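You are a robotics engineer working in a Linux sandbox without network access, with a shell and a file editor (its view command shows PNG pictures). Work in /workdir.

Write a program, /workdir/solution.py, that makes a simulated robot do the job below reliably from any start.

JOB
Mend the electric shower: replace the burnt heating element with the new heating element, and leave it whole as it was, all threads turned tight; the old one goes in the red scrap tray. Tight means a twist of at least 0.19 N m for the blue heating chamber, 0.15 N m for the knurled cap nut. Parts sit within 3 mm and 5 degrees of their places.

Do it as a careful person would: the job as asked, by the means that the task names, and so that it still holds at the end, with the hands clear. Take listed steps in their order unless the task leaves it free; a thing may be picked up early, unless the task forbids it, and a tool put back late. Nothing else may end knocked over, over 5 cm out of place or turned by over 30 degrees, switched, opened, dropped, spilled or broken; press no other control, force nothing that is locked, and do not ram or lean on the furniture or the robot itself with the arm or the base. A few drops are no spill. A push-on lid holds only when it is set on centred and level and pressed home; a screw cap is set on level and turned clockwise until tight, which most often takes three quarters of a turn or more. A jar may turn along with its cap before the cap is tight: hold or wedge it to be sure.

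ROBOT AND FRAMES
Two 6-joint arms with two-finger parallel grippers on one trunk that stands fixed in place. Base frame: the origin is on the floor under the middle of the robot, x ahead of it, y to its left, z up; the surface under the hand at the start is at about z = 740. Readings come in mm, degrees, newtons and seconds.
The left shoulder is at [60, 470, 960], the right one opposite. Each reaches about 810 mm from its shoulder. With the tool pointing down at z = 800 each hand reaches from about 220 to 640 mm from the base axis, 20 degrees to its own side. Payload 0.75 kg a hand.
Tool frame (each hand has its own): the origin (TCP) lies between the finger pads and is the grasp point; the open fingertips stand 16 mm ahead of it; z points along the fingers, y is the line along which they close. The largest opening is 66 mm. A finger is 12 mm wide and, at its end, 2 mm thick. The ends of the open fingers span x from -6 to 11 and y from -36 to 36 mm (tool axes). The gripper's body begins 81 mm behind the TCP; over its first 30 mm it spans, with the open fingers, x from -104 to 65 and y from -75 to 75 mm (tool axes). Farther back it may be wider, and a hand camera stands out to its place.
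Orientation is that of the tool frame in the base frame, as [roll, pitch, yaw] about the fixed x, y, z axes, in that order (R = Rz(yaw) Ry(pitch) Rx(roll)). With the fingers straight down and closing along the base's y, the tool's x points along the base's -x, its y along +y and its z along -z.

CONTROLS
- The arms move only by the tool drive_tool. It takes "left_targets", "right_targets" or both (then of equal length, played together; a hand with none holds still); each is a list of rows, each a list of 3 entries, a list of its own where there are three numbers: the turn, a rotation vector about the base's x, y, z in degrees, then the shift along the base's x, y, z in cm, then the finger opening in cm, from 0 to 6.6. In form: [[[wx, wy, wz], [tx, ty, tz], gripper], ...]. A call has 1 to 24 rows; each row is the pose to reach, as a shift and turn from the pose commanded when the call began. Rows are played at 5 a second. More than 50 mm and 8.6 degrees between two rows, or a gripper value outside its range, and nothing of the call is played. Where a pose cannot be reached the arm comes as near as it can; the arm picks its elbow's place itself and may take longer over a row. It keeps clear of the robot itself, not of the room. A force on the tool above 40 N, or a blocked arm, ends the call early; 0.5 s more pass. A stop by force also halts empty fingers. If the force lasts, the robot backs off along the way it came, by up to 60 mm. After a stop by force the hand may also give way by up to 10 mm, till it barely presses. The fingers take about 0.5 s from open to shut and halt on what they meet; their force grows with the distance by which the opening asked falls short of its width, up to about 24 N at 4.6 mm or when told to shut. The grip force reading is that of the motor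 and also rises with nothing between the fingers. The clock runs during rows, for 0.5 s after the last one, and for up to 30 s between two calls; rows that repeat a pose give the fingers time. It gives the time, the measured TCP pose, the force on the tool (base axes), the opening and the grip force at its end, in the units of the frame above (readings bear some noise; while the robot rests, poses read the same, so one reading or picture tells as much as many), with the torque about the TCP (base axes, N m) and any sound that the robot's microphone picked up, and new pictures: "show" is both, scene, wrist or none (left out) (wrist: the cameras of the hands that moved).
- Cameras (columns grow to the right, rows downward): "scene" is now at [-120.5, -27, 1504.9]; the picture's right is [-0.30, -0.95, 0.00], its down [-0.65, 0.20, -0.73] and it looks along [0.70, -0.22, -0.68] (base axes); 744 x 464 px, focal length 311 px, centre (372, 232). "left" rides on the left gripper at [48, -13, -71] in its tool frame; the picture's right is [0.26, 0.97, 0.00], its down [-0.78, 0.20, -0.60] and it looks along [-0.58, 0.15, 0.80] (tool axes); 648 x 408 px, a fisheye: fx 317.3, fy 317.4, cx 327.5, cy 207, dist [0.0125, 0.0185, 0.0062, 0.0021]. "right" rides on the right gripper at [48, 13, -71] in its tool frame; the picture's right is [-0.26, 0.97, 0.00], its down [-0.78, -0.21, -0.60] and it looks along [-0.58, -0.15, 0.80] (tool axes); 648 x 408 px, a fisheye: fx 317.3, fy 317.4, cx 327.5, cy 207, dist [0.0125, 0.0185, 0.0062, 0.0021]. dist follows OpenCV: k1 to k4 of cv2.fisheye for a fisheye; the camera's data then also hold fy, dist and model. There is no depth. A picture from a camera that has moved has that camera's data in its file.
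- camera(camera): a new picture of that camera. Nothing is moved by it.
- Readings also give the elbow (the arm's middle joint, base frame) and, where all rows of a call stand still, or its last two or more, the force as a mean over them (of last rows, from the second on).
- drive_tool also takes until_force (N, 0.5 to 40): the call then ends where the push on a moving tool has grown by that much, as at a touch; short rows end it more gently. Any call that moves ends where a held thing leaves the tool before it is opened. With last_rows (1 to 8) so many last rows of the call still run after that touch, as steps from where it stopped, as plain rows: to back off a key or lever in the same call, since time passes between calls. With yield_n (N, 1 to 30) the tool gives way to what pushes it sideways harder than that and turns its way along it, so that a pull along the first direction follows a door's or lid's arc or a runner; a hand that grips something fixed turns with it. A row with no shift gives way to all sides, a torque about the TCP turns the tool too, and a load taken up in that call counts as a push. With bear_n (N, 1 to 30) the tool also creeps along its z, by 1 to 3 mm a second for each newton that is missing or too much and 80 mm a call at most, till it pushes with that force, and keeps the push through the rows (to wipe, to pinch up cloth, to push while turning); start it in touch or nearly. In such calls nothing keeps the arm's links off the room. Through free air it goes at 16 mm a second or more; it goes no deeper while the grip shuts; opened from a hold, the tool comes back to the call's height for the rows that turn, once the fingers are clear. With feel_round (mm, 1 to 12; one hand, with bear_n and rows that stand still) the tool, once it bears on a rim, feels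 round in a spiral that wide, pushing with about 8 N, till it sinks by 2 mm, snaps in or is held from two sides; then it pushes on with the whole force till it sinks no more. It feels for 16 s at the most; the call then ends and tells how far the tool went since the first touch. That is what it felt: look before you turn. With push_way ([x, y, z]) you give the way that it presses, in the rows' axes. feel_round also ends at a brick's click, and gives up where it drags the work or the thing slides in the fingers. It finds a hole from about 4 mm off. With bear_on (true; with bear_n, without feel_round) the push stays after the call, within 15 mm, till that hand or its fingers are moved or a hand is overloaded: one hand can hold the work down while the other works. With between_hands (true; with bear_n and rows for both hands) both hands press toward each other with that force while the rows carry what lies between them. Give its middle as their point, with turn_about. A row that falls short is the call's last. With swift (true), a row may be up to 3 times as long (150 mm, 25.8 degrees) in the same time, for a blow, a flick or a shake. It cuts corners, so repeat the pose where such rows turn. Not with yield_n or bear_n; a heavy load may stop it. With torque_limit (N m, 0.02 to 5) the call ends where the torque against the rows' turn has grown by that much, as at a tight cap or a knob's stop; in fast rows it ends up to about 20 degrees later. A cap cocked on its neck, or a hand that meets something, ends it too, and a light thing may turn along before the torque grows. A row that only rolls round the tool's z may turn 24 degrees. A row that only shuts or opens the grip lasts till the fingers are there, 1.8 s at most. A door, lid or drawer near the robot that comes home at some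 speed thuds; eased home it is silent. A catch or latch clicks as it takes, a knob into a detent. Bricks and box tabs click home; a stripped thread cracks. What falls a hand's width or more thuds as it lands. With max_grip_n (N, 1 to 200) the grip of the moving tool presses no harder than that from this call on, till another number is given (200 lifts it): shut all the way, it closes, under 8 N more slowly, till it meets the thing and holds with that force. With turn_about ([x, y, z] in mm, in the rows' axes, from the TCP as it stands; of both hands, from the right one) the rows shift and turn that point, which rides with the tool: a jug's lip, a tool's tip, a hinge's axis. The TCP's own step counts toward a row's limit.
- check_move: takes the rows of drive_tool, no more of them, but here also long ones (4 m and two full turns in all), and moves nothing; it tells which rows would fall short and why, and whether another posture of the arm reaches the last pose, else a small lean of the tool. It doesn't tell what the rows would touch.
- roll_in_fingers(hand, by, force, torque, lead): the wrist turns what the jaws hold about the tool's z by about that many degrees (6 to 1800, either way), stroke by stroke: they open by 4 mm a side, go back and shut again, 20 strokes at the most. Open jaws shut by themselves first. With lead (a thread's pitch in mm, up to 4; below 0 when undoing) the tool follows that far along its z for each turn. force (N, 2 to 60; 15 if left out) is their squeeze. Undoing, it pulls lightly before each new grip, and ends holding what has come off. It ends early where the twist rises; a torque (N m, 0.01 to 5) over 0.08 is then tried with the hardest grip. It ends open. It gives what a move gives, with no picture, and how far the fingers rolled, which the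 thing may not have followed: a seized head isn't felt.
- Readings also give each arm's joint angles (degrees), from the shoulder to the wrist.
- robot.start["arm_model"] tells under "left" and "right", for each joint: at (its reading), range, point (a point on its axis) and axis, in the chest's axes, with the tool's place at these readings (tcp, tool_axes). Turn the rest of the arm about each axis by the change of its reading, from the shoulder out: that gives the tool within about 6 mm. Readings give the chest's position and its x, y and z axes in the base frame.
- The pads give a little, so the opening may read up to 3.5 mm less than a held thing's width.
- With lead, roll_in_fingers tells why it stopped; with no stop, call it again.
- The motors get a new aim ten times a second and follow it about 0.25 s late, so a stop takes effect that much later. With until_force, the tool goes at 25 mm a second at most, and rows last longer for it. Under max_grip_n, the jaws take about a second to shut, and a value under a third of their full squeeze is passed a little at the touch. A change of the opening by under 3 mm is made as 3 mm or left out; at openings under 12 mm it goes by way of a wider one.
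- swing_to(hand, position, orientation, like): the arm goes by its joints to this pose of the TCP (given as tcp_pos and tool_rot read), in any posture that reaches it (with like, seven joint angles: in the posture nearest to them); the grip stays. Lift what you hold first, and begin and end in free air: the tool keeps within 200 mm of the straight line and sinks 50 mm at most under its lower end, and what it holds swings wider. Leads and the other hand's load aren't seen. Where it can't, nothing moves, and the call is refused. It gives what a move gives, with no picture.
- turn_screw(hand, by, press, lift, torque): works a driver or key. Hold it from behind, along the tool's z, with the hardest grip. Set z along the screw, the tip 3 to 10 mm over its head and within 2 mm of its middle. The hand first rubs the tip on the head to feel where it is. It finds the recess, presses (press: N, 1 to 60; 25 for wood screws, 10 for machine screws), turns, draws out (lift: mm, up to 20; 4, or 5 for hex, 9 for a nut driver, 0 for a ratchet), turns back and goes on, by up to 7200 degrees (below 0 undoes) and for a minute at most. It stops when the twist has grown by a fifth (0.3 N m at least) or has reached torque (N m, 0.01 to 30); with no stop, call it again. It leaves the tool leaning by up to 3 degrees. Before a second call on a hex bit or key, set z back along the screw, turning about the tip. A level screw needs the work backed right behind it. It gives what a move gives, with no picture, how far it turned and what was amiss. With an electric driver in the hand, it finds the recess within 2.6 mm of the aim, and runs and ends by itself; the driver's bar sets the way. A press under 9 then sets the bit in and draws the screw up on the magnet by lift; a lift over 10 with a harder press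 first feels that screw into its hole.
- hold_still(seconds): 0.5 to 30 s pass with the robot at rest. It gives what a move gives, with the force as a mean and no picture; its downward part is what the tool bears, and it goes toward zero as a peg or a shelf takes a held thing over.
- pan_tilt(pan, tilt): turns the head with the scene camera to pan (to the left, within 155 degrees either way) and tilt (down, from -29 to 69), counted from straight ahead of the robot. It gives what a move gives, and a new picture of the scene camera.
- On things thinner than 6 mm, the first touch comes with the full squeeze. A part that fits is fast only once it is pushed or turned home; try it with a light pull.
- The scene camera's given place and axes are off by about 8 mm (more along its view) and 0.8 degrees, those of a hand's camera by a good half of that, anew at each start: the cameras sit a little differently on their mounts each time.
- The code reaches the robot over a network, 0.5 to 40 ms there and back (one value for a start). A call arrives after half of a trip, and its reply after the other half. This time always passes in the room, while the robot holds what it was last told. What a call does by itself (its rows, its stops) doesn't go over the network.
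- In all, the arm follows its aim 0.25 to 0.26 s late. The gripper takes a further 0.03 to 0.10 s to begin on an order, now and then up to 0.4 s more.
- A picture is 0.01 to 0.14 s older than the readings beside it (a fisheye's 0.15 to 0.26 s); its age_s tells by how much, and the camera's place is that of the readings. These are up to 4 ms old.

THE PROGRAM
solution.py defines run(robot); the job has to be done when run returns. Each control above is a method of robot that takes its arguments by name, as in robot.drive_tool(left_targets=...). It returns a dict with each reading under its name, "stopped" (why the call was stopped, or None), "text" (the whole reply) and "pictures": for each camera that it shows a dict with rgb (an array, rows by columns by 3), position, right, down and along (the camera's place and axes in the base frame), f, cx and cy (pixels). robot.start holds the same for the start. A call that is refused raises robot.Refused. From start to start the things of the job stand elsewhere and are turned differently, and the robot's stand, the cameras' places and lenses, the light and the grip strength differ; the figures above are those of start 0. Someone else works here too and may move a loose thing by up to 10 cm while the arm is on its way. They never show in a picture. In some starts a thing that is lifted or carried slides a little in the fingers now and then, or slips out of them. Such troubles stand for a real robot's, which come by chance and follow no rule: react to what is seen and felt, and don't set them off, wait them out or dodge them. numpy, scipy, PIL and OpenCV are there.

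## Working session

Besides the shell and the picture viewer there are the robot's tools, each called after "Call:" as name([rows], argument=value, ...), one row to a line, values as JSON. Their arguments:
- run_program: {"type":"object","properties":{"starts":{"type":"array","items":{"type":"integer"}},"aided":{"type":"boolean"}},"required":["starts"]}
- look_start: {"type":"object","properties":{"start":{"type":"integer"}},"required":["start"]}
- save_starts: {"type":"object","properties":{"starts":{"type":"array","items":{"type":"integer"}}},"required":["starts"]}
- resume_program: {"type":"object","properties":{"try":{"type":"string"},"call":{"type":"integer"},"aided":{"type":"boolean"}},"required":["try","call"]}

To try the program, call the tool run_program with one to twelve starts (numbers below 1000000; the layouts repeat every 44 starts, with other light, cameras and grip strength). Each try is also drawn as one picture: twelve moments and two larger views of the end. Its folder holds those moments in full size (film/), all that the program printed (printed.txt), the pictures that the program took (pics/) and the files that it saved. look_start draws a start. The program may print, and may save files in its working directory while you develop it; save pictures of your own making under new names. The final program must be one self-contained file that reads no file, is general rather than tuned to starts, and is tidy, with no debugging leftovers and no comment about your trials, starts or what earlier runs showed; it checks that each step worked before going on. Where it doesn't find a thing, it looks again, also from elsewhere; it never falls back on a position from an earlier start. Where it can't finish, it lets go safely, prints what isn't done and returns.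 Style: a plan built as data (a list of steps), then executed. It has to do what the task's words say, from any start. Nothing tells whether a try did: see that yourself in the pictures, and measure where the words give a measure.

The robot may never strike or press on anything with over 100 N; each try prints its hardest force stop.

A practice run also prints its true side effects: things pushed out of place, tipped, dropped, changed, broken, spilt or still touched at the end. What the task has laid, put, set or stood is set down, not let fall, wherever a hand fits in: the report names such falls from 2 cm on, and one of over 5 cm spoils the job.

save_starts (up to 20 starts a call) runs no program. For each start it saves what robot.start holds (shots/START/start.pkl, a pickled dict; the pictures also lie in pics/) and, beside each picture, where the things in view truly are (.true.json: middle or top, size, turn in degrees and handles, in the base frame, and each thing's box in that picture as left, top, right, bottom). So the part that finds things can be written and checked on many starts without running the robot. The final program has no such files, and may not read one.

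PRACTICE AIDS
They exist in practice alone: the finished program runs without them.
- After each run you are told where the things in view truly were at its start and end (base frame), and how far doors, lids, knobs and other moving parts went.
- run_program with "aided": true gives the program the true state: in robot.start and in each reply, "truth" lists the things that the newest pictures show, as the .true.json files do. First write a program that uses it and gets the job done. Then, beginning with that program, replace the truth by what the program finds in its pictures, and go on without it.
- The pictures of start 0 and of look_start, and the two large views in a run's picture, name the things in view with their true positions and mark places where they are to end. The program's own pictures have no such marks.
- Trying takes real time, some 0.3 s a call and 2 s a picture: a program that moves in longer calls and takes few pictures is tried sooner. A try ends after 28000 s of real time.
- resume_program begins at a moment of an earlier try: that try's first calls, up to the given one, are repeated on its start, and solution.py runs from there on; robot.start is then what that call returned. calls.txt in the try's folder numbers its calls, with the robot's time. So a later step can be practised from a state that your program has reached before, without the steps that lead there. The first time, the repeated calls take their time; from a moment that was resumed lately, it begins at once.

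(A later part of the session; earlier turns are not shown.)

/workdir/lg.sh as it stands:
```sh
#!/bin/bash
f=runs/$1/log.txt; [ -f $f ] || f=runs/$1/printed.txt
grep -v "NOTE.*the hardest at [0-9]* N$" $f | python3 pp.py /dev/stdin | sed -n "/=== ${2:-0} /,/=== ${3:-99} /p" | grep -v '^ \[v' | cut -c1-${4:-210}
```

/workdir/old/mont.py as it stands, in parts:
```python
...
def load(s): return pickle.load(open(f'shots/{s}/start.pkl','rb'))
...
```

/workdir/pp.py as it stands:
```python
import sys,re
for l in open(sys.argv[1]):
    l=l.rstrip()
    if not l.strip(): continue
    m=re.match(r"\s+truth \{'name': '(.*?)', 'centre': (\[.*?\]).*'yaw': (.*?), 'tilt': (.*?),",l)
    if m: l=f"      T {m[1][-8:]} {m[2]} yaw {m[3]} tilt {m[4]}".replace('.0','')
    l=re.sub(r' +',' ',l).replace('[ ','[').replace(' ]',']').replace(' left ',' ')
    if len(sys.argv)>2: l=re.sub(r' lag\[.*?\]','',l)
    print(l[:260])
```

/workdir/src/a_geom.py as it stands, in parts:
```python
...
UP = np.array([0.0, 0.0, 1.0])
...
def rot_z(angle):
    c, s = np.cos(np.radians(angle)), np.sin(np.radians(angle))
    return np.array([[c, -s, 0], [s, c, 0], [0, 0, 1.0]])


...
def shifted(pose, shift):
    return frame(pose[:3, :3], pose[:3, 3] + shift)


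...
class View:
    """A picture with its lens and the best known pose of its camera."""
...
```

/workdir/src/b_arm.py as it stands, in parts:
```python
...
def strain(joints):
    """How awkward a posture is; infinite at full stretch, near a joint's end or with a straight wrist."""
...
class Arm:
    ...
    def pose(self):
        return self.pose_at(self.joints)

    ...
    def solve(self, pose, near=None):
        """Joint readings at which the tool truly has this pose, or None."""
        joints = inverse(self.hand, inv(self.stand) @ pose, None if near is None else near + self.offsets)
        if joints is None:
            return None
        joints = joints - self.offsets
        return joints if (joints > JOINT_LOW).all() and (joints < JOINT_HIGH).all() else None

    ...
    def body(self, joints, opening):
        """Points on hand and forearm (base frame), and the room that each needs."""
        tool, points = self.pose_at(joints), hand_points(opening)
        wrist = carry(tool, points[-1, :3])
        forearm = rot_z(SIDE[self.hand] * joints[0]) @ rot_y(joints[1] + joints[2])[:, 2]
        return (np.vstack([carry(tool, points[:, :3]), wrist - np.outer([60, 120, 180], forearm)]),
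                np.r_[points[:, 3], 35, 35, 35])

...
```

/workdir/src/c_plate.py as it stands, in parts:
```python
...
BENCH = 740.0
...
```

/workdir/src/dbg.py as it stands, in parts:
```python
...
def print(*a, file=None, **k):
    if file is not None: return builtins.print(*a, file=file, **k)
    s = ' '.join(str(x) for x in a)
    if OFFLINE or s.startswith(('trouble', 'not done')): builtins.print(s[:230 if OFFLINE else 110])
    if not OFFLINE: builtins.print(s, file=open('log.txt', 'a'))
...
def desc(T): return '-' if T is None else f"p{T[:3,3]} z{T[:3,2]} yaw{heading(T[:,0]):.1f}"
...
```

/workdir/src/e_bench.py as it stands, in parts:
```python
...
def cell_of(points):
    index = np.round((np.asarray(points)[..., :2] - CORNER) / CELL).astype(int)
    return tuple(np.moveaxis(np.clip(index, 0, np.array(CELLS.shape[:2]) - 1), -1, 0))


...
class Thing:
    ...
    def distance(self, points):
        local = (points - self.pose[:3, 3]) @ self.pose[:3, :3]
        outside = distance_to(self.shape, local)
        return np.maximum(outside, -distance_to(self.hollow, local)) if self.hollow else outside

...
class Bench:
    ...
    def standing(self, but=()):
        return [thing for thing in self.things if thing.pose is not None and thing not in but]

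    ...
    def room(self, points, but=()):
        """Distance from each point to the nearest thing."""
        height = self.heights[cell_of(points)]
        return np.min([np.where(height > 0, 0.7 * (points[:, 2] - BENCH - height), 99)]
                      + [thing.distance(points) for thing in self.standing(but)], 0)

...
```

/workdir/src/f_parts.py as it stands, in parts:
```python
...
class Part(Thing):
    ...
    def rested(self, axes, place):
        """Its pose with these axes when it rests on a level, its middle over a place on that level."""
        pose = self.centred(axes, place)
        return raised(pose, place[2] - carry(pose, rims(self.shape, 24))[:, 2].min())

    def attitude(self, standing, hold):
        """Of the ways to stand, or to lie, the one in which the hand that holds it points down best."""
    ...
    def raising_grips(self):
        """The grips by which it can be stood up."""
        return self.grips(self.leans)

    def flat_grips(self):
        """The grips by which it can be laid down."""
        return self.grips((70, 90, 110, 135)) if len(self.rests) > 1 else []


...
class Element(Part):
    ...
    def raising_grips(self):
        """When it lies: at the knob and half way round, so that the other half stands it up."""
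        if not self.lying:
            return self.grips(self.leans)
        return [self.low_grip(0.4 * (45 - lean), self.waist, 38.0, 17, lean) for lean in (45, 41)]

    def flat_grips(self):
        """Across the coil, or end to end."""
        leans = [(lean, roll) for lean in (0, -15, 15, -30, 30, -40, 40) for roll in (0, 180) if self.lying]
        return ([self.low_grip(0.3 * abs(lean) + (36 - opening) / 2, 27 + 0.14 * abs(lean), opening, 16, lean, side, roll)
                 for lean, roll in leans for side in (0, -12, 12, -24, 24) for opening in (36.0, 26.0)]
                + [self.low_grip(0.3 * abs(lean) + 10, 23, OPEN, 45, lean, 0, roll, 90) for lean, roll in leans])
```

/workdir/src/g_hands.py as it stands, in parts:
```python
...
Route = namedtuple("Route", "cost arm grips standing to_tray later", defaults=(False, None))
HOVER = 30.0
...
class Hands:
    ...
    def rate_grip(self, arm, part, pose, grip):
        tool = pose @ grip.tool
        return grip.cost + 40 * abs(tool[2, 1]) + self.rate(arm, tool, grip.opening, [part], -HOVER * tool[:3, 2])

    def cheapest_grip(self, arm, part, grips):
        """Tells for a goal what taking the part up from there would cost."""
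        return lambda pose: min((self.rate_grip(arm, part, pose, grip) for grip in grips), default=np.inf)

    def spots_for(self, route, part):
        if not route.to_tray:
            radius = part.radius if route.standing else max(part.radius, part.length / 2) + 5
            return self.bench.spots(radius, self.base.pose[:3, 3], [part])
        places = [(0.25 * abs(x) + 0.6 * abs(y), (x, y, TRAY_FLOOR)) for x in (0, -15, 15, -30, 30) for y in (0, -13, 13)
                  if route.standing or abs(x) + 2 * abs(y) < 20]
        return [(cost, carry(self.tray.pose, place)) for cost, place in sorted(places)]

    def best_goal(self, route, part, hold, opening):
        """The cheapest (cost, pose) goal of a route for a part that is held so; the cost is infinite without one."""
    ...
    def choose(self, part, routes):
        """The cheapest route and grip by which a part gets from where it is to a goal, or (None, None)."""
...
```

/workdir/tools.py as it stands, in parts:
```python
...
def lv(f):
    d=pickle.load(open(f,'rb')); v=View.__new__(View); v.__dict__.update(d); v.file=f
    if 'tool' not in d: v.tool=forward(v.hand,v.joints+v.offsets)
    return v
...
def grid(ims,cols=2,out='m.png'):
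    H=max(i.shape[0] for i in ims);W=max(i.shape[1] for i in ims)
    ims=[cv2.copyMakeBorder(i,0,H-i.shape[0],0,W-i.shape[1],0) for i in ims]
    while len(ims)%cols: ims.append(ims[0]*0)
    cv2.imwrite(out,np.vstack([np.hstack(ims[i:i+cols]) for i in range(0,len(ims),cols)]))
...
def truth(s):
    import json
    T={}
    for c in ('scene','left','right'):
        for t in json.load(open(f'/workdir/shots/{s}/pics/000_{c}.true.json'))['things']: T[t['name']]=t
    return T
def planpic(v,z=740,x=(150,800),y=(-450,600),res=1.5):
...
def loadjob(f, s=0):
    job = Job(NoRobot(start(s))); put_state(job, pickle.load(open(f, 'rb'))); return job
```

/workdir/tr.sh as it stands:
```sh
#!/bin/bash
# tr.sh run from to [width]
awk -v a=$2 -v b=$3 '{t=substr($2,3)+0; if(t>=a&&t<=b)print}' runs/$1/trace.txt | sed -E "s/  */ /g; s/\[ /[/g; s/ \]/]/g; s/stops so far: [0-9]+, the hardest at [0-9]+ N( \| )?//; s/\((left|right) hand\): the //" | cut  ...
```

```bash
cd /workdir; ls runs/021_start13 | head -80 | tr '\n' ' '; cat > t8.py <<'EOF'
from tools import *
job=loadjob('runs/021_start13/state_09.pkl')
for t in job.bench.things: print(t.name, desc(t.pose))
v=job.bench.view
ims=[]
fs=sorted(glob.glob('runs/021_start13/v*_s09.pkl'))
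v2=lv(fs[0]) if False else None
d=pickle.load(open(fs[0],'rb')); v2=View.__new__(View); v2.__dict__.update(d)
a=planpic(v,x=(120,600),y=(-300,350),res=1.2); b=planpic(v2,x=(120,600),y=(-300,350),res=1.2)
grid([a,b],2)
EOF
python3 t8.py
```

```text
calls.txt film film.png log.txt pics printed.txt solution.py state_00.pkl state_01.pkl state_02.pkl state_03.pkl state_04.pkl state_05.pkl state_06.pkl state_07.pkl state_08.pkl state_09.pkl trace.txt v001_s00.pkl v002_s01.pkl v003_s01.pkl v004_s01.pkl v005_s01.pkl v006_s01.pkl v007_s01.pkl v008_s01.pkl v009_s01.pkl v010_s02.pkl v011_s02.pkl v012_s02.pkl v013_s02.pkl v014_s02.pkl v015_s02.pkl v016_s02.pkl v017_s03.pkl v018_s03.pkl v019_s04.pkl v020_s05.pkl v021_s05.pkl v022_s06.pkl v023_s07.pkl v024_s07.pkl v025_s08.pkl v026_s08.pkl v027_s08.pkl v028_s08.pkl v029_s09.pkl v030_s09.pkl v031_s09.pkl v032_s09.pkl v033_s09.pkl v034_s09.pkl v035_s09.pkl v036_s09.pkl v037_s09.pkl v038_s09.pkl v039_s09.pkl v040_s09.pkl v041_s09.pkl v042_s09.pkl v043_s09.pkl v044_s09.pkl v045_s09.pkl v046_s09.pkl v047_s09.pkl v048_s09.pkl v049_s09.pkl v050_s09.pkl v051_s09.pkl v052_s09.pkl v053_s09.pkl v054_s09.pkl v055_s09.pkl v056_s09.pkl v057_s09.pkl v058_s09.pkl v059_s09.pkl v060_s09.pkl v061_s09.pkl v062_s09.pkl shower p[366.42 -10.58 740.  ] z[-0.  0.  1.] yaw0.2
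socket p[366.42 -10.58 740.  ] z[-0.  0.  1.] yaw0.2
tray p[ 306.24 -179.42  740.  ] z[0. 0. 1.] yaw112.9
burnt element p[ 303.08 -176.04  743.44] z[0. 0. 1.] yaw20.2
new element p[262.61  62.76 747.82] z[-0.36 -0.93  0.02] yaw-21.3
heating chamber p[300.56 118.54 740.  ] z[0. 0. 1.] yaw140.0
spray plate p[335.55 227.86 740.  ] z[0. 0. 1.] yaw0.0
cap nut p[373.39 137.67 740.  ] z[0. 0. 1.] yaw-80.0
platform p[0. 0. 0.] z[0. 0. 1.] yaw0.0
```

View /workdir/m.png

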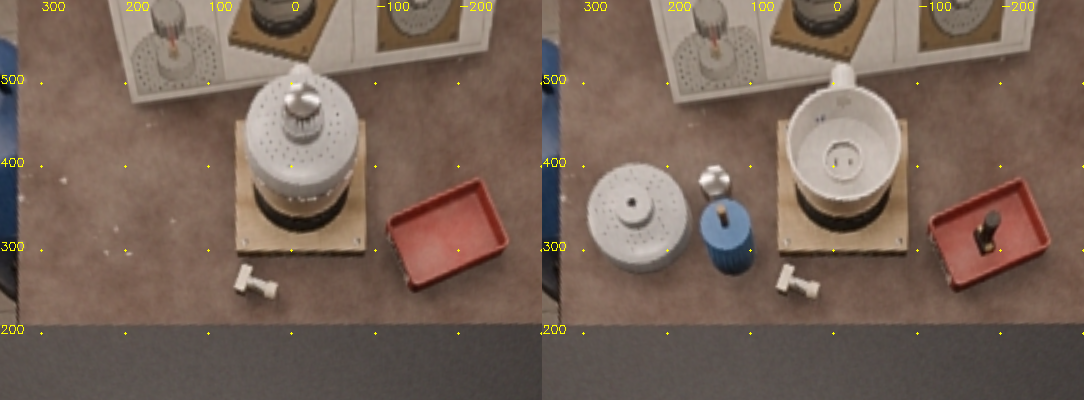

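```bash
cd /workdir; cat > t8.py <<'EOF'
from tools import *
job=loadjob('runs/021_start13/state_04.pkl')
part=job.new
print(desc(part.pose))
for arm in job.arms:
  print(arm.hand)
  for name,grips in (('raise',part.raising_grips()),('flat',part.flat_grips())):
    rows=[]
    for g in grips:
        tool=part.pose@g.tool
        js=[arm.solve(p) for p in (tool, shifted(tool,-HOVER*tool[:3,2]))]
        if any(j is None for j in js): why='unreach'
        elif any(strain(j)==np.inf for j in js): why='strain '+str(js[0].round())
        else:
            pts,needs=arm.body(js[0],g.opening)
            r={t.name:(t.distance(pts)-needs).min() for t in job.bench.standing([part])}
            hh=job.bench.heights[cell_of(pts)]
            r['map']=(np.where(hh>0,0.7*(pts[:,2]-BENCH-hh),99)-needs).min()
            k=min(r,key=r.get); why=f'{k} {r[k]:.1f} height {job.room(arm,js[0],g.opening,[part])[1]:.1f}'
        rows.append((job.rate_grip(arm,part,part.pose,g),g.cost,g.opening,tool[:3,2].round(2),why))
    from collections import Counter
    print(name,len(rows),Counter(r[-1].split()[0] for r in rows))
    for r in sorted([r for r in rows if r[-1].split()[0] not in('strain','unreach')],key=lambda r:-float(r[-1].split()[-3]))[:8]: print('   ',r)
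EOF
python3 t8.py
```

```text
p[262.61  62.76 747.82] z[-0.36 -0.93  0.02] yaw-21.3
left
raise 2 Counter({'unreach': 2})
flat 154 Counter({'platform': 56, 'unreach': 35, 'spray': 33, 'heating': 13, 'strain': 11, 'shower': 6})
    (np.float64(inf), 12.0, 36.0, array([-0.23, -0.6 , -0.77]), 'spray plate -2.1 height 6.6')
    (np.float64(inf), 17.0, 26.0, array([-0.23, -0.6 , -0.77]), 'spray plate -2.1 height 6.6')
    (np.float64(inf), 9.0, 36.0, array([-0.18, -0.47, -0.87]), 'spray plate -2.8 height 18.6')
    (np.float64(inf), 14.0, 26.0, array([-0.18, -0.47, -0.87]), 'spray plate -2.8 height 18.6')
    (np.float64(inf), 26.6, 26.0, array([-0.38, -0.54, -0.75]), 'shower -3.7 height 4.5')
    (np.float64(inf), 26.6, 26.0, array([-0.38, -0.54, -0.75]), 'spray plate -3.7 height 12.2')
    (np.float64(inf), 21.6, 36.0, array([-0.38, -0.54, -0.75]), 'shower -4.3 height 5.6')
    (np.float64(inf), 12.0, 36.0, array([-0.23, -0.6 , -0.77]), 'spray plate -4.4 height 14.8')
right
raise 2 Counter({'unreach': 2})
flat 154 Counter({'unreach': 74, 'platform': 38, 'strain': 18, 'spray': 15, 'heating': 9})
    (np.float64(inf), 14.600000000000001, 26.0, array([-0.19,  0.08, -0.98]), 'spray plate -6.0 height 22.7')
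    (np.float64(inf), 10.0, 66.0, array([ 0.,  0., -1.]), 'heating chamber -6.3 height 25.5')
    (np.float64(inf), 19.200000000000003, 36.0, array([-0.38,  0.15, -0.91]), 'spray plate -9.6 height 18.8')
    (np.float64(inf), 9.600000000000001, 36.0, array([-0.19,  0.08, -0.98]), 'spray plate -9.9 height 22.7')
    (np.float64(inf), 28.200000000000003, 36.0, array([-0.15,  0.59, -0.79]), 'spray plate -10.1 height 12.4')
    (np.float64(inf), 31.200000000000003, 36.0, array([-0.06,  0.71, -0.7 ]), 'platform -10.1 height 9.0')
    (np.float64(inf), 36.2, 26.0, array([-0.06,  0.71, -0.7 ]), 'platform -10.2 height 9.0')
    (np.float64(inf), 19.1, 26.0, array([-0.09,  0.31, -0.94]), 'spray plate -10.6 height 20.1')
```

```bash
cd /workdir; sed -i 's/state_04/state_09/' t8.py; python3 t8.py; python3 - <<'EOF'
from tools import *
# element positions over layouts
for s in range(44):
    T=truth(s)
    e=T.get('new heating element'); c=T.get('knurled cap nut')
    print(s, e and (e['centre'][:2], e['yaw']), c and c['centre'][:2], T.get('red scrap tray',{}).get('centre'))
EOF
```

```text
p[262.61  62.76 747.82] z[-0.36 -0.93  0.02] yaw-21.3
left
raise 2 Counter({'unreach': 2})
flat 154 Counter({'platform': 59, 'unreach': 35, 'heating': 27, 'shower': 22, 'strain': 11})
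    (np.float64(39.78635794411174), 14.600000000000001, 26.0, array([-0.19,  0.08, -0.98]), 'platform 3.0 height 22.7')
    (np.float64(32.12114274902586), 14.5, 66.0, array([-0.24,  0.09, -0.97]), 'shower 1.7 height 23.6')
    (np.float64(42.02417874659185), 14.600000000000001, 26.0, array([-0.19,  0.08, -0.98]), 'platform 1.2 height 22.7')
    (np.float64(39.296994282498844), 9.600000000000001, 36.0, array([-0.19,  0.08, -0.98]), 'shower 0.7 height 22.7')
    (np.float64(57.55098589891248), 9.600000000000001, 36.0, array([-0.19,  0.08, -0.98]), 'shower -1.1 height 22.7')
    (np.float64(inf), 9.0, 36.0, array([-0.18, -0.47, -0.87]), 'heating chamber -2.5 height 20.0')
    (np.float64(inf), 14.0, 26.0, array([-0.18, -0.47, -0.87]), 'heating chamber -2.5 height 20.0')
    (np.float64(inf), 14.100000000000001, 36.0, array([-0.28, -0.17, -0.94]), 'shower -3.2 height 20.8')
right
raise 2 Counter({'unreach': 2})
flat 154 Counter({'unreach': 74, 'platform': 44, 'shower': 18, 'strain': 18})
    (np.float64(37.90688672500105), 14.600000000000001, 26.0, array([-0.19,  0.08, -0.98]), 'platform 3.0 height 22.7')
    (np.float64(33.49210669042683), 14.5, 66.0, array([-0.24,  0.09, -0.97]), 'shower 1.7 height 23.6')
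    (np.float64(37.41732567829888), 9.600000000000001, 36.0, array([-0.19,  0.08, -0.98]), 'shower 0.7 height 22.7')
    (np.float64(inf), 23.700000000000003, 36.0, array([-0.27,  0.38, -0.88]), 'shower -3.2 height 16.4')
    (np.float64(inf), 10.0, 66.0, array([ 0.,  0., -1.]), 'platform -3.7 height 25.5')
    (np.float64(inf), 33.2, 26.0, array([-0.15,  0.59, -0.79]), 'shower -3.8 height 12.4')
    (np.float64(inf), 28.200000000000003, 36.0, array([-0.15,  0.59, -0.79]), 'shower -3.9 height 13.7')
    (np.float64(inf), 19.200000000000003, 36.0, array([-0.38,  0.15, -0.91]), 'shower -5.2 height 18.8')
0 ([297.0, -214.0], 53.0) [425.0, 45.0] [417.0, -110.0, 752.0]
1 ([270.0, 22.0], -171.0) [425.0, 45.0] [354.0, -153.0, 752.0]
2 ([409.0, 80.0], -47.0) [475.0, 195.0] [391.0, -78.0, 752.0]
3 ([379.0, -27.0], -177.0) [475.0, 95.0] [482.0, -68.0, 752.0]
4 ([314.0, 136.0], 166.0) [425.0, 145.0] [356.0, -16.0, 752.0]
5 ([314.0, 60.0], -102.0) [425.0, 45.0] [371.0, -178.0, 752.0]
6 ([275.0, 45.0], -46.0) [269.0, 262.0] [402.0, 97.0, 752.0]
7 ([399.0, -5.0], -67.0) [425.0, 95.0] [318.0, -164.0, 752.0]
8 ([391.0, -10.0], -145.0) [475.0, 95.0] [471.0, -122.0, 752.0]
9 ([559.0, -58.0], 16.0) [425.0, 45.0] [368.0, -206.0, 752.0]
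10 ([281.0, -100.0], -26.0) [425.0, 45.0] [491.0, -95.0, 752.0]
11 ([278.0, -11.0], 101.0) [425.0, 45.0] [362.0, -141.0, 752.0]
12 ([316.0, -132.0], -36.0) [475.0, 95.0] [453.0, -104.0, 752.0]
13 ([262.0, 45.0], -21.0) [375.0, -5.0] [316.0, -173.0, 752.0]
14 ([481.0, -40.0], -152.0) [475.0, 95.0] [395.0, -210.0, 752.0]
15 ([336.0, 0.0], -16.0) [425.0, 145.0] [445.0, -148.0, 752.0]
16 ([317.0, 1.0], -168.0) [425.0, 45.0] [386.0, -120.0, 752.0]
17 ([294.0, -129.0], -66.0) [375.0, -5.0] [353.0, -262.0, 752.0]
18 ([375.0, -28.0], -51.0) [475.0, 145.0] [547.0, -136.0, 752.0]
19 ([407.0, -268.0], 46.0) [425.0, 45.0] [417.0, -132.0, 752.0]
20 ([267.0, -108.0], 150.0) [425.0, 45.0] [372.0, -145.0, 752.0]
21 ([377.0, -194.0], 12.0) [475.0, 95.0] [473.0, -81.0, 752.0]
22 ([386.0, -59.0], 34.0) [425.0, 95.0] [366.0, -202.0, 752.0]
23 ([352.0, -72.0], 114.0) [475.0, 95.0] [493.0, -62.0, 752.0]
24 ([370.0, -4.0], 95.0) [475.0, 95.0] [479.0, -101.0, 752.0]
25 ([436.0, 13.0], 174.0) [425.0, 145.0] [369.0, -136.0, 752.0]
26 ([291.0, -74.0], -52.0) [425.0, 45.0] [433.0, -125.0, 752.0]
27 ([300.0, 85.0], -164.0) [425.0, 45.0] [365.0, -137.0, 752.0]
28 ([370.0, -97.0], 77.0) [525.0, 145.0] [484.0, -56.0, 752.0]
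29 ([390.0, 141.0], 158.0) [525.0, 195.0] [533.0, 14.0, 752.0]
30 ([335.0, -60.0], 91.0) [425.0, 45.0] [417.0, -160.0, 752.0]
31 ([383.0, 59.0], -2.0) [525.0, 145.0] [507.0, -42.0, 752.0]
32 ([298.0, -69.0], -152.0) [425.0, 45.0] [372.0, -193.0, 752.0]
33 ([385.0, -10.0], 48.0) [425.0, 95.0] [404.0, -145.0, 752.0]
34 ([525.0, -98.0], -84.0) [475.0, 95.0] [387.0, -87.0, 752.0]
35 ([403.0, 85.0], -84.0) [525.0, 145.0] [515.0, -38.0, 752.0]
36 ([392.0, 99.0], -44.0) [525.0, 145.0] [469.0, -20.0, 752.0]
37 ([296.0, 35.0], -48.0) [425.0, 45.0] [390.0, -108.0, 752.0]
38 ([436.0, 67.0], -161.0) [475.0, 195.0] [401.0, -35.0, 752.0]
39 ([324.0, 147.0], -102.0) [375.0, -5.0] [397.0, -192.0, 752.0]
40 ([403.0, -72.0], 71.0) [425.0, 95.0] [297.0, 50.0, 752.0]
41 ([361.0, 52.0], 94.0) [425.0, 145.0] [344.0, -93.0, 752.0]
42 ([400.0, 49.0], 113.0) [475.0, 145.0] [522.0, -89.0, 752.0]
43 ([437.0, -32.0], 48.0) [475.0, 95.0] [455.0, -164.0, 752.0]
```

```bash
cd /workdir; cat > t9.py <<'EOF'
from tools import *
job=loadjob('runs/021_start13/state_09.pkl')
part=job.new; left,right=job.arms
raising, flat = part.raising_grips(), part.flat_grips()
to_raise=job.cheapest_grip(left,part,raising)
r=Route(25,left,flat,False,later=to_raise)
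sp=job.spots_for(r,part); print(len(sp),[(round(c,1),p[:2]) for c,p in sp[:12]])
for g in sorted(flat,key=lambda g:job.rate_grip(left,part,part.pose,g))[:4]:
    print(job.rate_grip(left,part,part.pose,g), job.best_goal(r,part,inv(g.tool),g.opening)[0], job.best_goal(Route(0,left,flat,False),part,inv(g.tool),g.opening))
print(job.choose(part,[r]))
b=job.bench
im=np.dstack([b.bare*120,b.odd*120,np.clip(b.heights*2,0,255)]).astype(np.uint8)[::-1,::-1]
cv2.imwrite('m.png',cv2.resize(im,None,fx=1.5,fy=1.5))
EOF
python3 t9.py
```

```text
339 [(np.float64(0.0), array([ 444., -168.])), (np.float64(2.4), array([ 462., -186.])), (np.float64(2.6), array([ 462., -204.])), (np.float64(3.7), array([ 462., -222.])), (np.float64(4.2), array([ 462., -168.])), (np.float64(4.8
32.12114274902586 inf (np.float64(29.01047789080784), array([[ -0.98,   0.  ,  -0.17, 447.99],
       [ -0.17,  -0.02,   0.98, 205.36],
       [ -0.  ,   1.  ,   0.02, 748.1 ],
       [  0.  ,   0.  ,   0.  ,   1.  ]]))
39.296994282498844 inf (inf, None)
39.78635794411174 inf (inf, None)
42.02417874659185 inf (inf, None)
   choose new element inf None
(None, None)
```

View /workdir/m.png

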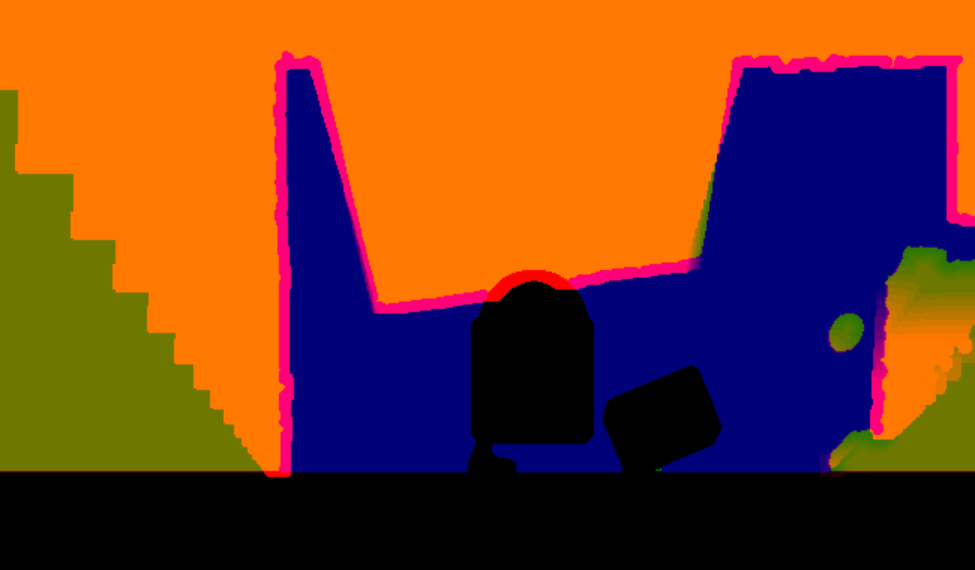

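```bash
cd /workdir; cat > t9.py <<'EOF'
from tools import *
from collections import Counter
job=loadjob('runs/021_start13/state_09.pkl')
part=job.new; left,right=job.arms
raising, flat = part.raising_grips(), part.flat_grips()
r=Route(25,left,flat,False)
def why(arm,tool,opening,back):
    js=[arm.solve(p) for p in (tool, shifted(tool,back))]
    if any(j is None for j in js): return 'unreach'
    if any(strain(j)==np.inf for j in js): return 'strain'
    out=[]
    for j in js:
        pts,needs=arm.body(j,opening)
        r={t.name:(t.distance(pts)-needs).min() for t in job.bench.standing([part])}
        hh=job.bench.heights[cell_of(pts)]
        r['map']=(np.where(hh>0,0.7*(pts[:,2]-BENCH-hh),99)-needs).min()
        r['height']=job.room(arm,j,opening,[part])[1]-2
        k=min(r,key=r.get)
        if r[k]<-2: return k
    return 'ok'
for g in sorted(flat,key=lambda g:job.rate_grip(left,part,part.pose,g))[:3]:
    hold=inv(g.tool); axes=part.attitude(False,hold); print(g.cost,g.opening,(axes@g.tool[:3,:3])[2], (part.pose@g.tool)[2])
    c=Counter();c2=Counter()
    for (cost,spot),yaw in product(job.spots_for(r,part),range(0,360,20)):
        pose=shifted(part.rested(rot_z(yaw)@axes,np.zeros(3)),spot)
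        w=why(left,pose@g.tool,g.opening,HOVER*UP); c[w]+=1
        t=pose@raising[0].tool
        c2[why(left,t,38,-HOVER*t[:3,2])]+=1
    print(c,c2)
EOF
python3 t9.py
```

```text
14.5 66.0 [ 0.26 -0.   -0.97] [  0.26  -0.    -0.97 755.95]
Counter({'unreach': 5516, 'map': 560, 'strain': 25, 'ok': 1}) Counter({'unreach': 5709, 'map': 265, 'strain': 84, 'spray plate': 15, 'shower': 12, 'heating chamber': 11, 'socket': 3, 'cap nut': 3})
9.600000000000001 36.0 [-0.    0.21 -0.98] [ -0.     0.21  -0.98 759.53]
Counter({'unreach': 5543, 'map': 549, 'strain': 10}) Counter({'unreach': 5709, 'map': 265, 'strain': 84, 'spray plate': 15, 'shower': 12, 'heating chamber': 11, 'socket': 3, 'cap nut': 3})
14.600000000000001 26.0 [-0.    0.21 -0.98] [ -0.     0.21  -0.98 758.49]
Counter({'unreach': 5543, 'map': 549, 'strain': 10}) Counter({'unreach': 5709, 'map': 265, 'strain': 84, 'spray plate': 15, 'shower': 12, 'heating chamber': 11, 'socket': 3, 'cap nut': 3})
```

View /workdir/runs/021_start13/film.png

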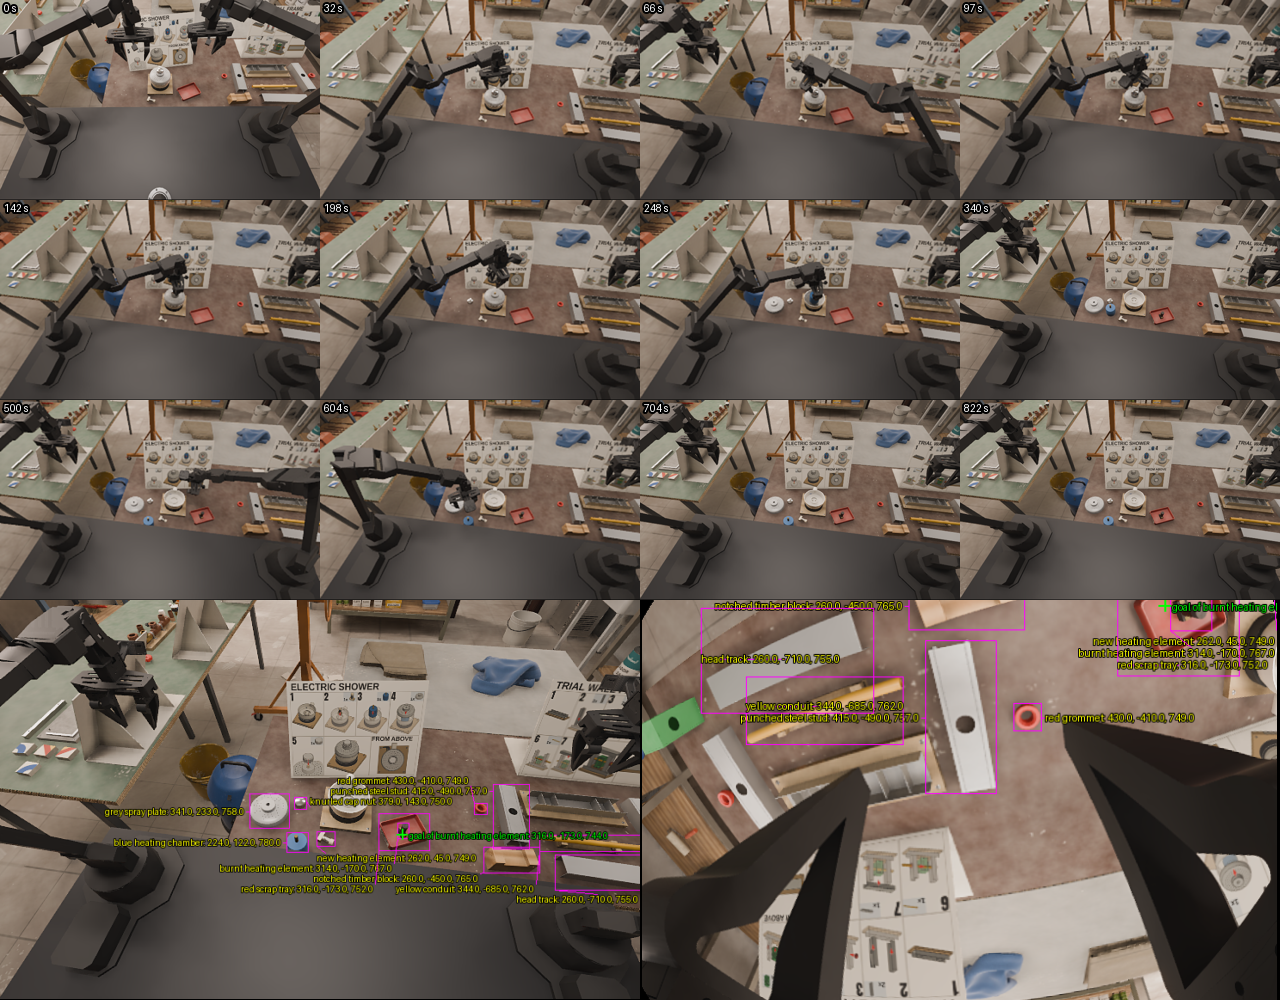

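```bash
cd /workdir; cat runs/021_start13/printed.txt | tail -12; ./lg.sh 021_start0 11 12 | head -60
```

```text
trouble (plug in the new element): no hand can get at the new element
trouble (plug in the new element): no hand can get at the new element
trouble (plug in the new element): no hand can get at the new element
trouble (plug in the new element): no hand can get at the new element
trouble (plug in the new element): no hand can get at the new element
not done: plug in the new element; screw on the heating chamber; set on the spray plate; screw on the cap nut;
=== 11 set on the spray plate: call 343 t=None cpu=31
 sight spray plate p[317.98 283.2 739.9] z[0. -0. 1.] yaw19.8
 gripped t=548.5 p[318.71 281.57 784.29] tilt[0.31 -0.39] F[-0.8 1. -0.3] T[-0.05 -0.08 0.] w43.0
 T grey spray plate [317.0, 278.0, 759.0] yaw -71.0 tilt 0
 NOTE 549.9 stopped in row 6 (left hand): the held thing the tool; the commanded pose is now the measured one
trouble (set on the spray plate): the spray plate slipped from the fingers
tray 0.75 [426. -106.] 135.0
patches [(array([326., 284.]), -0.89, array([-0.01, -0.02, -0.01]))]
 sight spray plate p[317.38 281.81 739.65] z[0. 0. 1.] yaw20.1
 sight spray plate p[317.34 281.4 739.68] z[0. -0. 1.] yaw20.1
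 gripped t=585.0 p[318.25 280.68 779.83] tilt[-0.13 0.01] F[0.4 -0.4 0.7] T[0.02 0.2 -0.06] w43.0
 T grey spray plate [318.0, 276.0, 759.0] yaw -71.0 tilt 0
 NOTE 589.5 heard: thud | stopped in row 11 (left hand): the held thing the tool; the commanded pose is now the measured one
trouble (set on the spray plate): the spray plate slipped from the fingers
tray 0.76 [426. -106.] 135.0
patches [(array([376., 222.]), -0.84, array([0.01, -0.01, -0.01]))]
 sight spray plate p[367.13 219.42 739.78] z[0. -0. 1.] yaw10.9
 sight spray plate p[366.95 219.01 739.71] z[0. 0. 1.] yaw10.9
 gripped t=619.7 p[367.56 219.56 782.09] tilt[-0.07 0.2] F[0.8 -1.3 0.3] T[0. -0.01 0.04] w43.0
 T grey spray plate [366.0, 214.0, 759.0] yaw -80.0 tilt 0
 NOTE 622.9 stopped in row 5 (left hand): the held thing the tool; the commanded pose is now the measured one
trouble (set on the spray plate): the spray plate slipped from the fingers
tray 0.76 [426. -106.] 135.0
patches [(array([374., 222.]), -0.93, array([0. , -0.01, -0.01]))]
 sight spray plate p[363.59 220.66 739.54] z[0. -0. 1.] yaw15.0
 sight spray plate p[363.62 220.36 739.63] z[0. 0. 1.] yaw15.0
 gripped t=654.4 p[363.19 220.76 781.93] tilt[0.13 -0.13] F[-0.9 0. 0.1] T[0.03 0.03 -0.01] w43.0
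 T grey spray plate [362.0, 215.0, 759.0] yaw -76.0 tilt 0
 sight spray plate p[430.32 53.16 874.23] z[-0.01 -0. 1.] yaw-3.4
 hold changed by [0.17 -0.38 -2.76 0.05 0.01 -4.08]
 over [428.45 52.71 866.05] t=670.0 p[426.38 54.43 892.88] tilt[-0.26 0.26] F[-1.2 0.5 0.4] T[-0.03 -0.07 0.03] w42.8
 T grey spray plate [423.0, 47.0, 867.0] yaw -90.0 tilt 1
 on 866.1 t=672.3 p[429.07 51.63 889.12] tilt[0.12 -0.16] F[1.4 -2.3 -0.9] T[0.07 0.07 0.02] w42.8
 T grey spray plate [426.0, 44.0, 863.0] yaw -90.0 tilt 0
 sight spray plate p[429.59 50.79 844.15] z[-0. -0. 1.] yaw0.7
 hold changed by [0.02 -0.02 0. -0. -0.03 -0.06]
 NOTE 692.9 the tool went since the first touch: [-0.8, 2.7, -1.1]
 felt t=692.9 p[428.19 54.32 864.81] tilt[1.34 -2.28] F[-0.2 -2.7 11.1] T[0.05 0.19 -0.02] w42.0
 T grey spray plate [426.0, 45.0, 840.0] yaw -95.0 tilt 0
 sight spray plate p[430.07 52.07 820.84] z[-0. 0. 1.] yaw-16.9
 seated? [1.1 0.23 -0.16 -0.05 -0.03 -17.55]
done: set on the spray plate
=== 12 screw on the cap nut: call 444 t=None cpu=35
```

```bash
cd /workdir; ./tr.sh 021_start0 655 700 250; echo; ./tr.sh 021_start0 543 552 250;  ./tr.sh 021_start0 618 624 250
```

```text
#422 t=656.1 l n6 p[362.91 220.88 798.09] z[-0. -0. -1.] j[39.4 24.1 110.4 2.6 44.5 -6.9] lag[0.05 2.02 0.62 -0.12 0.08 0.39] F[0.4 0.1 -1.9] T[-0.03 -0.08 0.01] w43.0 
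#423 t=660.0 l n17 p[428.02 50.04 929.7] z[0.01 -0.01 -1.] j[48.7 45. 44.8 2.7 88.4 -12.2] lag[0.06 1.59 -1.03 -0.06 0.99 0.22] F[0.4 -1.1 0.1] T[0.05 0.03 0.02] w42.8 
#424 t=660.9 l n2 p[429.63 53.93 919.66] z[0.01 -0. -1.] j[48.5 45. 46.6 2.4 87.1 -12.3] lag[0.08 -0.04 0.76 -0.03 -0.31 0.12] F[1.4 -0.6 0.8] T[0.05 0.06 -0.02] w42.8 
#425 t=661.6 l n1 p[429.62 53.97 919.28] z[0.01 -0. -1.] j[48.5 45. 46.6 2.3 87.1 -12.3] lag[0.19 0.31 0.01 0.16 0.25 0.19] F[0.2 -0.8 -0.4] T[0.05 0.02 -0.07] w42.8 
#427 t=662.6 l n2 p[427.6 53.93 917.65] z[-0. 0. -1.] j[48.5 45.1 46.9 2.6 87.1 -8.] lag[-0.14 0.14 1.3 -0.14 -0.33 -0.04] F[-3.4 3.9 -1.4] T[-0.04 -0.05 0.] w42.8 
#428 t=664.2 l n5 {'until_force': 10} p[428.06 52.78 903.63] z[0. -0.01 -1.] j[48.6 45.1 49.4 2.6 84. -8.2] lag[-0.07 -0.06 0.33 -0.17 0.07 0.17] F[0.2 0.3 0.4] T[0.04 -0.02 0.03] w42.8 
#429 t=665.1 l n2 p[428.53 51.99 898.3] z[0.01 -0.01 -1.] j[48.6 45.4 49.9 2.6 83.1 -8.3] lag[-0.06 0.07 0.04 -0.14 0.1 0.07] F[0.4 -0.2 0.9] T[0.09 0.05 0.04] w42.8 
#430 t=666.1 l n2 p[426.92 53.52 894.37] z[-0.01 0. -1.] j[48.6 45.8 50. 2.7 83.6 -8.3] lag[-0.07 0.67 0.02 0.43 0.12 -0.4] F[-1. 0. -0.2] T[-0.04 -0.03 0.] w42.8 
#431 t=667.0 l n2 p[429.15 52.76 890.96] z[0.01 -0. -1.] j[48.6 45.8 50.6 2.3 82.3 -7.9] lag[-0.04 0.7 0.61 -0.01 -0.52 -0.01] F[0.5 -0.1 -0.4] T[-0.01 0.07 0.04] w42.8 
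#432 t=667.9 l n2 p[426.28 54.29 895.56] z[-0.01 0. -1.] j[48.5 45.8 49.8 2.9 84.1 -8.5] lag[0.13 2.12 0.67 0.14 0.6 -0.14] F[-0.6 0.8 -2.3] T[-0.04 -0.04 0.01] w42.8 
#433 t=668.9 l n2 p[430.73 51.03 898.39] z[0.01 -0.01 -1.] j[48.5 45.5 49.7 2.5 82.7 -8.] lag[-0.15 1.88 0.61 0.12 -0.32 -0.03] F[2.5 -1.4 -1.1] T[-0.05 0. 0.02] w42.8 
#434 t=670.0 l n2 p[426.38 54.43 892.88] z[-0. 0. -1.] j[48.6 45.6 50.7 2.6 83.1 -8.1] lag[-0.05 0.21 0.83 -0.16 -0.37 0.23] F[-1.2 0.5 0.4] T[-0.03 -0.07 0.03] w42.8 
#435 t=671.1 l n3 p[428.54 51.57 889.52] z[-0. -0. -1.] j[48.6 46.2 50.1 2.7 82.6 -8.3] lag[0.21 0.67 -0.73 -0.05 0.7 0.05] F[-0.3 0.1 0.1] T[0.07 0.04 -0.01] w42.8 
#436 t=672.3 l n3 p[429.07 51.63 889.12] z[0. -0. -1.] j[48.6 46.3 50.1 2.6 82.4 -8.] lag[0.2 2.2 -1.29 0.2 1.34 -0.05] F[1.4 -2.3 -0.9] T[0.07 0.07 0.02] w42.8 
#437 t=673.0 l n1 p[429.03 51.67 889.2] z[0. -0. -1.] j[48.6 46.2 50.2 2.6 82.4 -8.] lag[0.2 2.17 -1.24 0.2 1.32 -0.05] F[0.6 -2.3 -0.9] T[0.06 0.08 0.] w42.8 
#439 t=692.9 l n3 {'bear_n': 8, 'feel_round': 3} p[428.19 54.32 864.81] z[0.02 -0.04 -1.] j[48.3 44.4 58.3 3.1 73.7 -8.2] lag[0.02 1.15 0.33 0.04 0.08 -0.02] F[-0.2 -2.7 11.1] T[0.05 0.19 -0.02] w42.0 the left tool went since the first touch: [-0.8, 
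#440 t=693.7 l n1 p[428.18 54.32 864.77] z[0.02 -0.04 -1.] j[48.3 44.4 58.4 3.1 73.6 -8.2] lag[0.03 1.11 0.41 0.04 -0.01 -0.02] F[-0.2 -3. 10.6] T[0. 0.19 -0.02] w42.0 
#441 t=696.0 l n2 p[433.99 62.81 861.07] z[0.02 -0.03 -1.] j[47.4 44.4 59.1 2.8 73.4 -8.3] lag[-0.89 1.17 1. -0.3 -0.15 -0.16] F[-0.7 -2.1 3.7] T[-0.01 0.13 -0.01] w62.4 
#442 t=697.5 l n5 p[434.75 64.7 884.03] z[-0.01 0.03 -1.] j[47.5 46.5 50.7 2. 83.3 -8.4] lag[-1.24 0.63 2.78 -0.38 -1.05 -0.25] F[-4.3 4. -0.5] T[-0.05 -0.03 -0.03] w62.2 
#443 t=698.3 l n1 p[434.84 64.71 884.03] z[-0.01 0.03 -1.] j[47.5 46.5 50.7 2. 83.3 -8.4] lag[-0.13 0.3 0.69 0.22 -0.16 -0.22] F[-4.6 3.2 -0.2] T[-0.06 -0.04 0.01] w62.2 

#351 t=543.4 l n2 p[319.31 283.11 780.81] z[0.01 0. -1.] j[36.1 17.3 128.1 1.7 33.1 -4.9] lag[0.16 0.45 0.02 -0.11 -0.17 0.38] F[0.7 -0.1 1.9] T[0.04 0.04 0.03] w61.5 
#352 t=544.3 l n2 p[316.89 283.36 779.94] z[0. 0. -1.] j[36.1 17.4 128.2 2.2 33.5 -5.2] lag[0.2 0.59 0.05 -0.01 -0.06 0.13] F[0.2 0.1 0.9] T[-0.02 -0.06 -0.01] w61.5 
#353 t=545.2 l n2 p[319.73 282.15 784.09] z[0.01 -0.01 -1.] j[35.8 16.9 127.9 2.8 33.8 -6.1] lag[0.05 1.66 0.6 0.09 -0.22 -0.2] F[-0.8 0. -1.6] T[-0.02 -0.08 0.01] w61.5 
#354 t=546.1 l n2 p[317.11 284.89 779.72] z[-0.01 0.01 -1.] j[35.9 17.6 127.9 2.3 34.1 -5.4] lag[-0.18 0.72 -0.11 -0.05 0.08 0.1] F[0.8 -0.7 3.] T[0.01 0.04 0.] w61.5 
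#355 t=547.1 l n2 p[318.88 281.41 784.2] z[0.01 -0.01 -1.] j[36. 16.8 128. 2.9 33.7 -6.] lag[-0.06 1.59 -0.04 0.15 0.15 -0.12] F[2.1 -2.1 -2.3] T[0.03 0.07 -0.02] w61.5 
#356 t=548.5 l n2 p[318.71 281.57 784.29] z[0.01 -0.01 -1.] j[36. 16.8 128. 2.8 33.8 -6.] lag[0.04 1.14 0.31 -0.03 0.18 0.] F[-0.8 1. -0.3] T[-0.05 -0.08 0.] w43.0 
#357 t=549.9 l n6 p[317.9 282.42 800.28] z[0. -0.01 -1.] j[35.9 14. 127.8 2.8 36.9 -6.] lag[0. 0. 0. 0. 0. 0.] F[-0.6 0.3 -1.6] T[-0.01 -0.06 0.03] w0.0 stopped in row 6 held thing left the tool; the commanded pose is now the measured one
#358 t=550.7 l n1 p[318.58 281.96 801.31] z[0. -0.01 -1.] j[35.9 13.9 127.6 2.8 37.1 -6.] lag[0.02 1.05 0.18 0.03 0.24 -0.02] F[-0.1 -0.1 -2.3] T[-0.01 0. 0.01] w0.0 
#359 t=551.4 l n1 p[319.6 281.39 803.25] z[0.01 -0.01 -1.] j[35.9 13.6 127.6 2.8 37.1 -6.] lag[0.01 0.84 0.27 0.01 0.12 -0.05] F[0. 0.6 -2.] T[0.01 -0.04 0.] w0.0 
#400 t=618.3 l n7 {'until_force': 12} p[367.35 219.7 782.31] z[-0. 0. -1.] j[39.2 26.9 109.4 2.4 43. -11.] lag[-0.16 0.33 -0.28 0.06 0.79 0.44] F[-0.4 -0.1 1.3] T[0.01 0.03 0.02] w61.9 
#401 t=619.7 l n2 p[367.56 219.56 782.09] z[-0. 0. -1.] j[39.2 26.9 109.5 2.4 42.8 -11.] lag[0.02 1.16 0.37 0.04 -0.1 -0.02] F[0.8 -1.3 0.3] T[0. -0.01 0.04] w43.0 
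#402 t=621.4 l n6 p[367.4 219.03 798.99] z[-0. -0. -1.] j[39.2 24.6 109.2 2.7 45.2 -11.2] lag[-0. 1.83 0.77 0.3 -0.21 -0.24] F[-0.4 1.1 -3.] T[-0.04 -0.04 -0.03] w43.0 
#403 t=622.9 l n17 p[367.49 219.59 900.15] z[0.01 0. -1.] j[39.3 13.4 103.9 2.3 61.6 -10.4] lag[0. 0. 0. 0. 0. 0.] F[0.2 -0.8 -2.5] T[-0.05 -0.04 0.01] w0.0 stopped in row 5 held thing left the tool; the commanded pose is now the measured one
#404 t=623.6 l n1 p[367.72 219.29 901.8] z[0.01 -0. -1.] j[39.2 13.1 103.8 2.5 61.7 -10.6] lag[-0.05 0.95 0.27 0.23 0.12 -0.21] F[1.1 -1.9 -1.5] T[0.05 0. 0.] w0.0 
```

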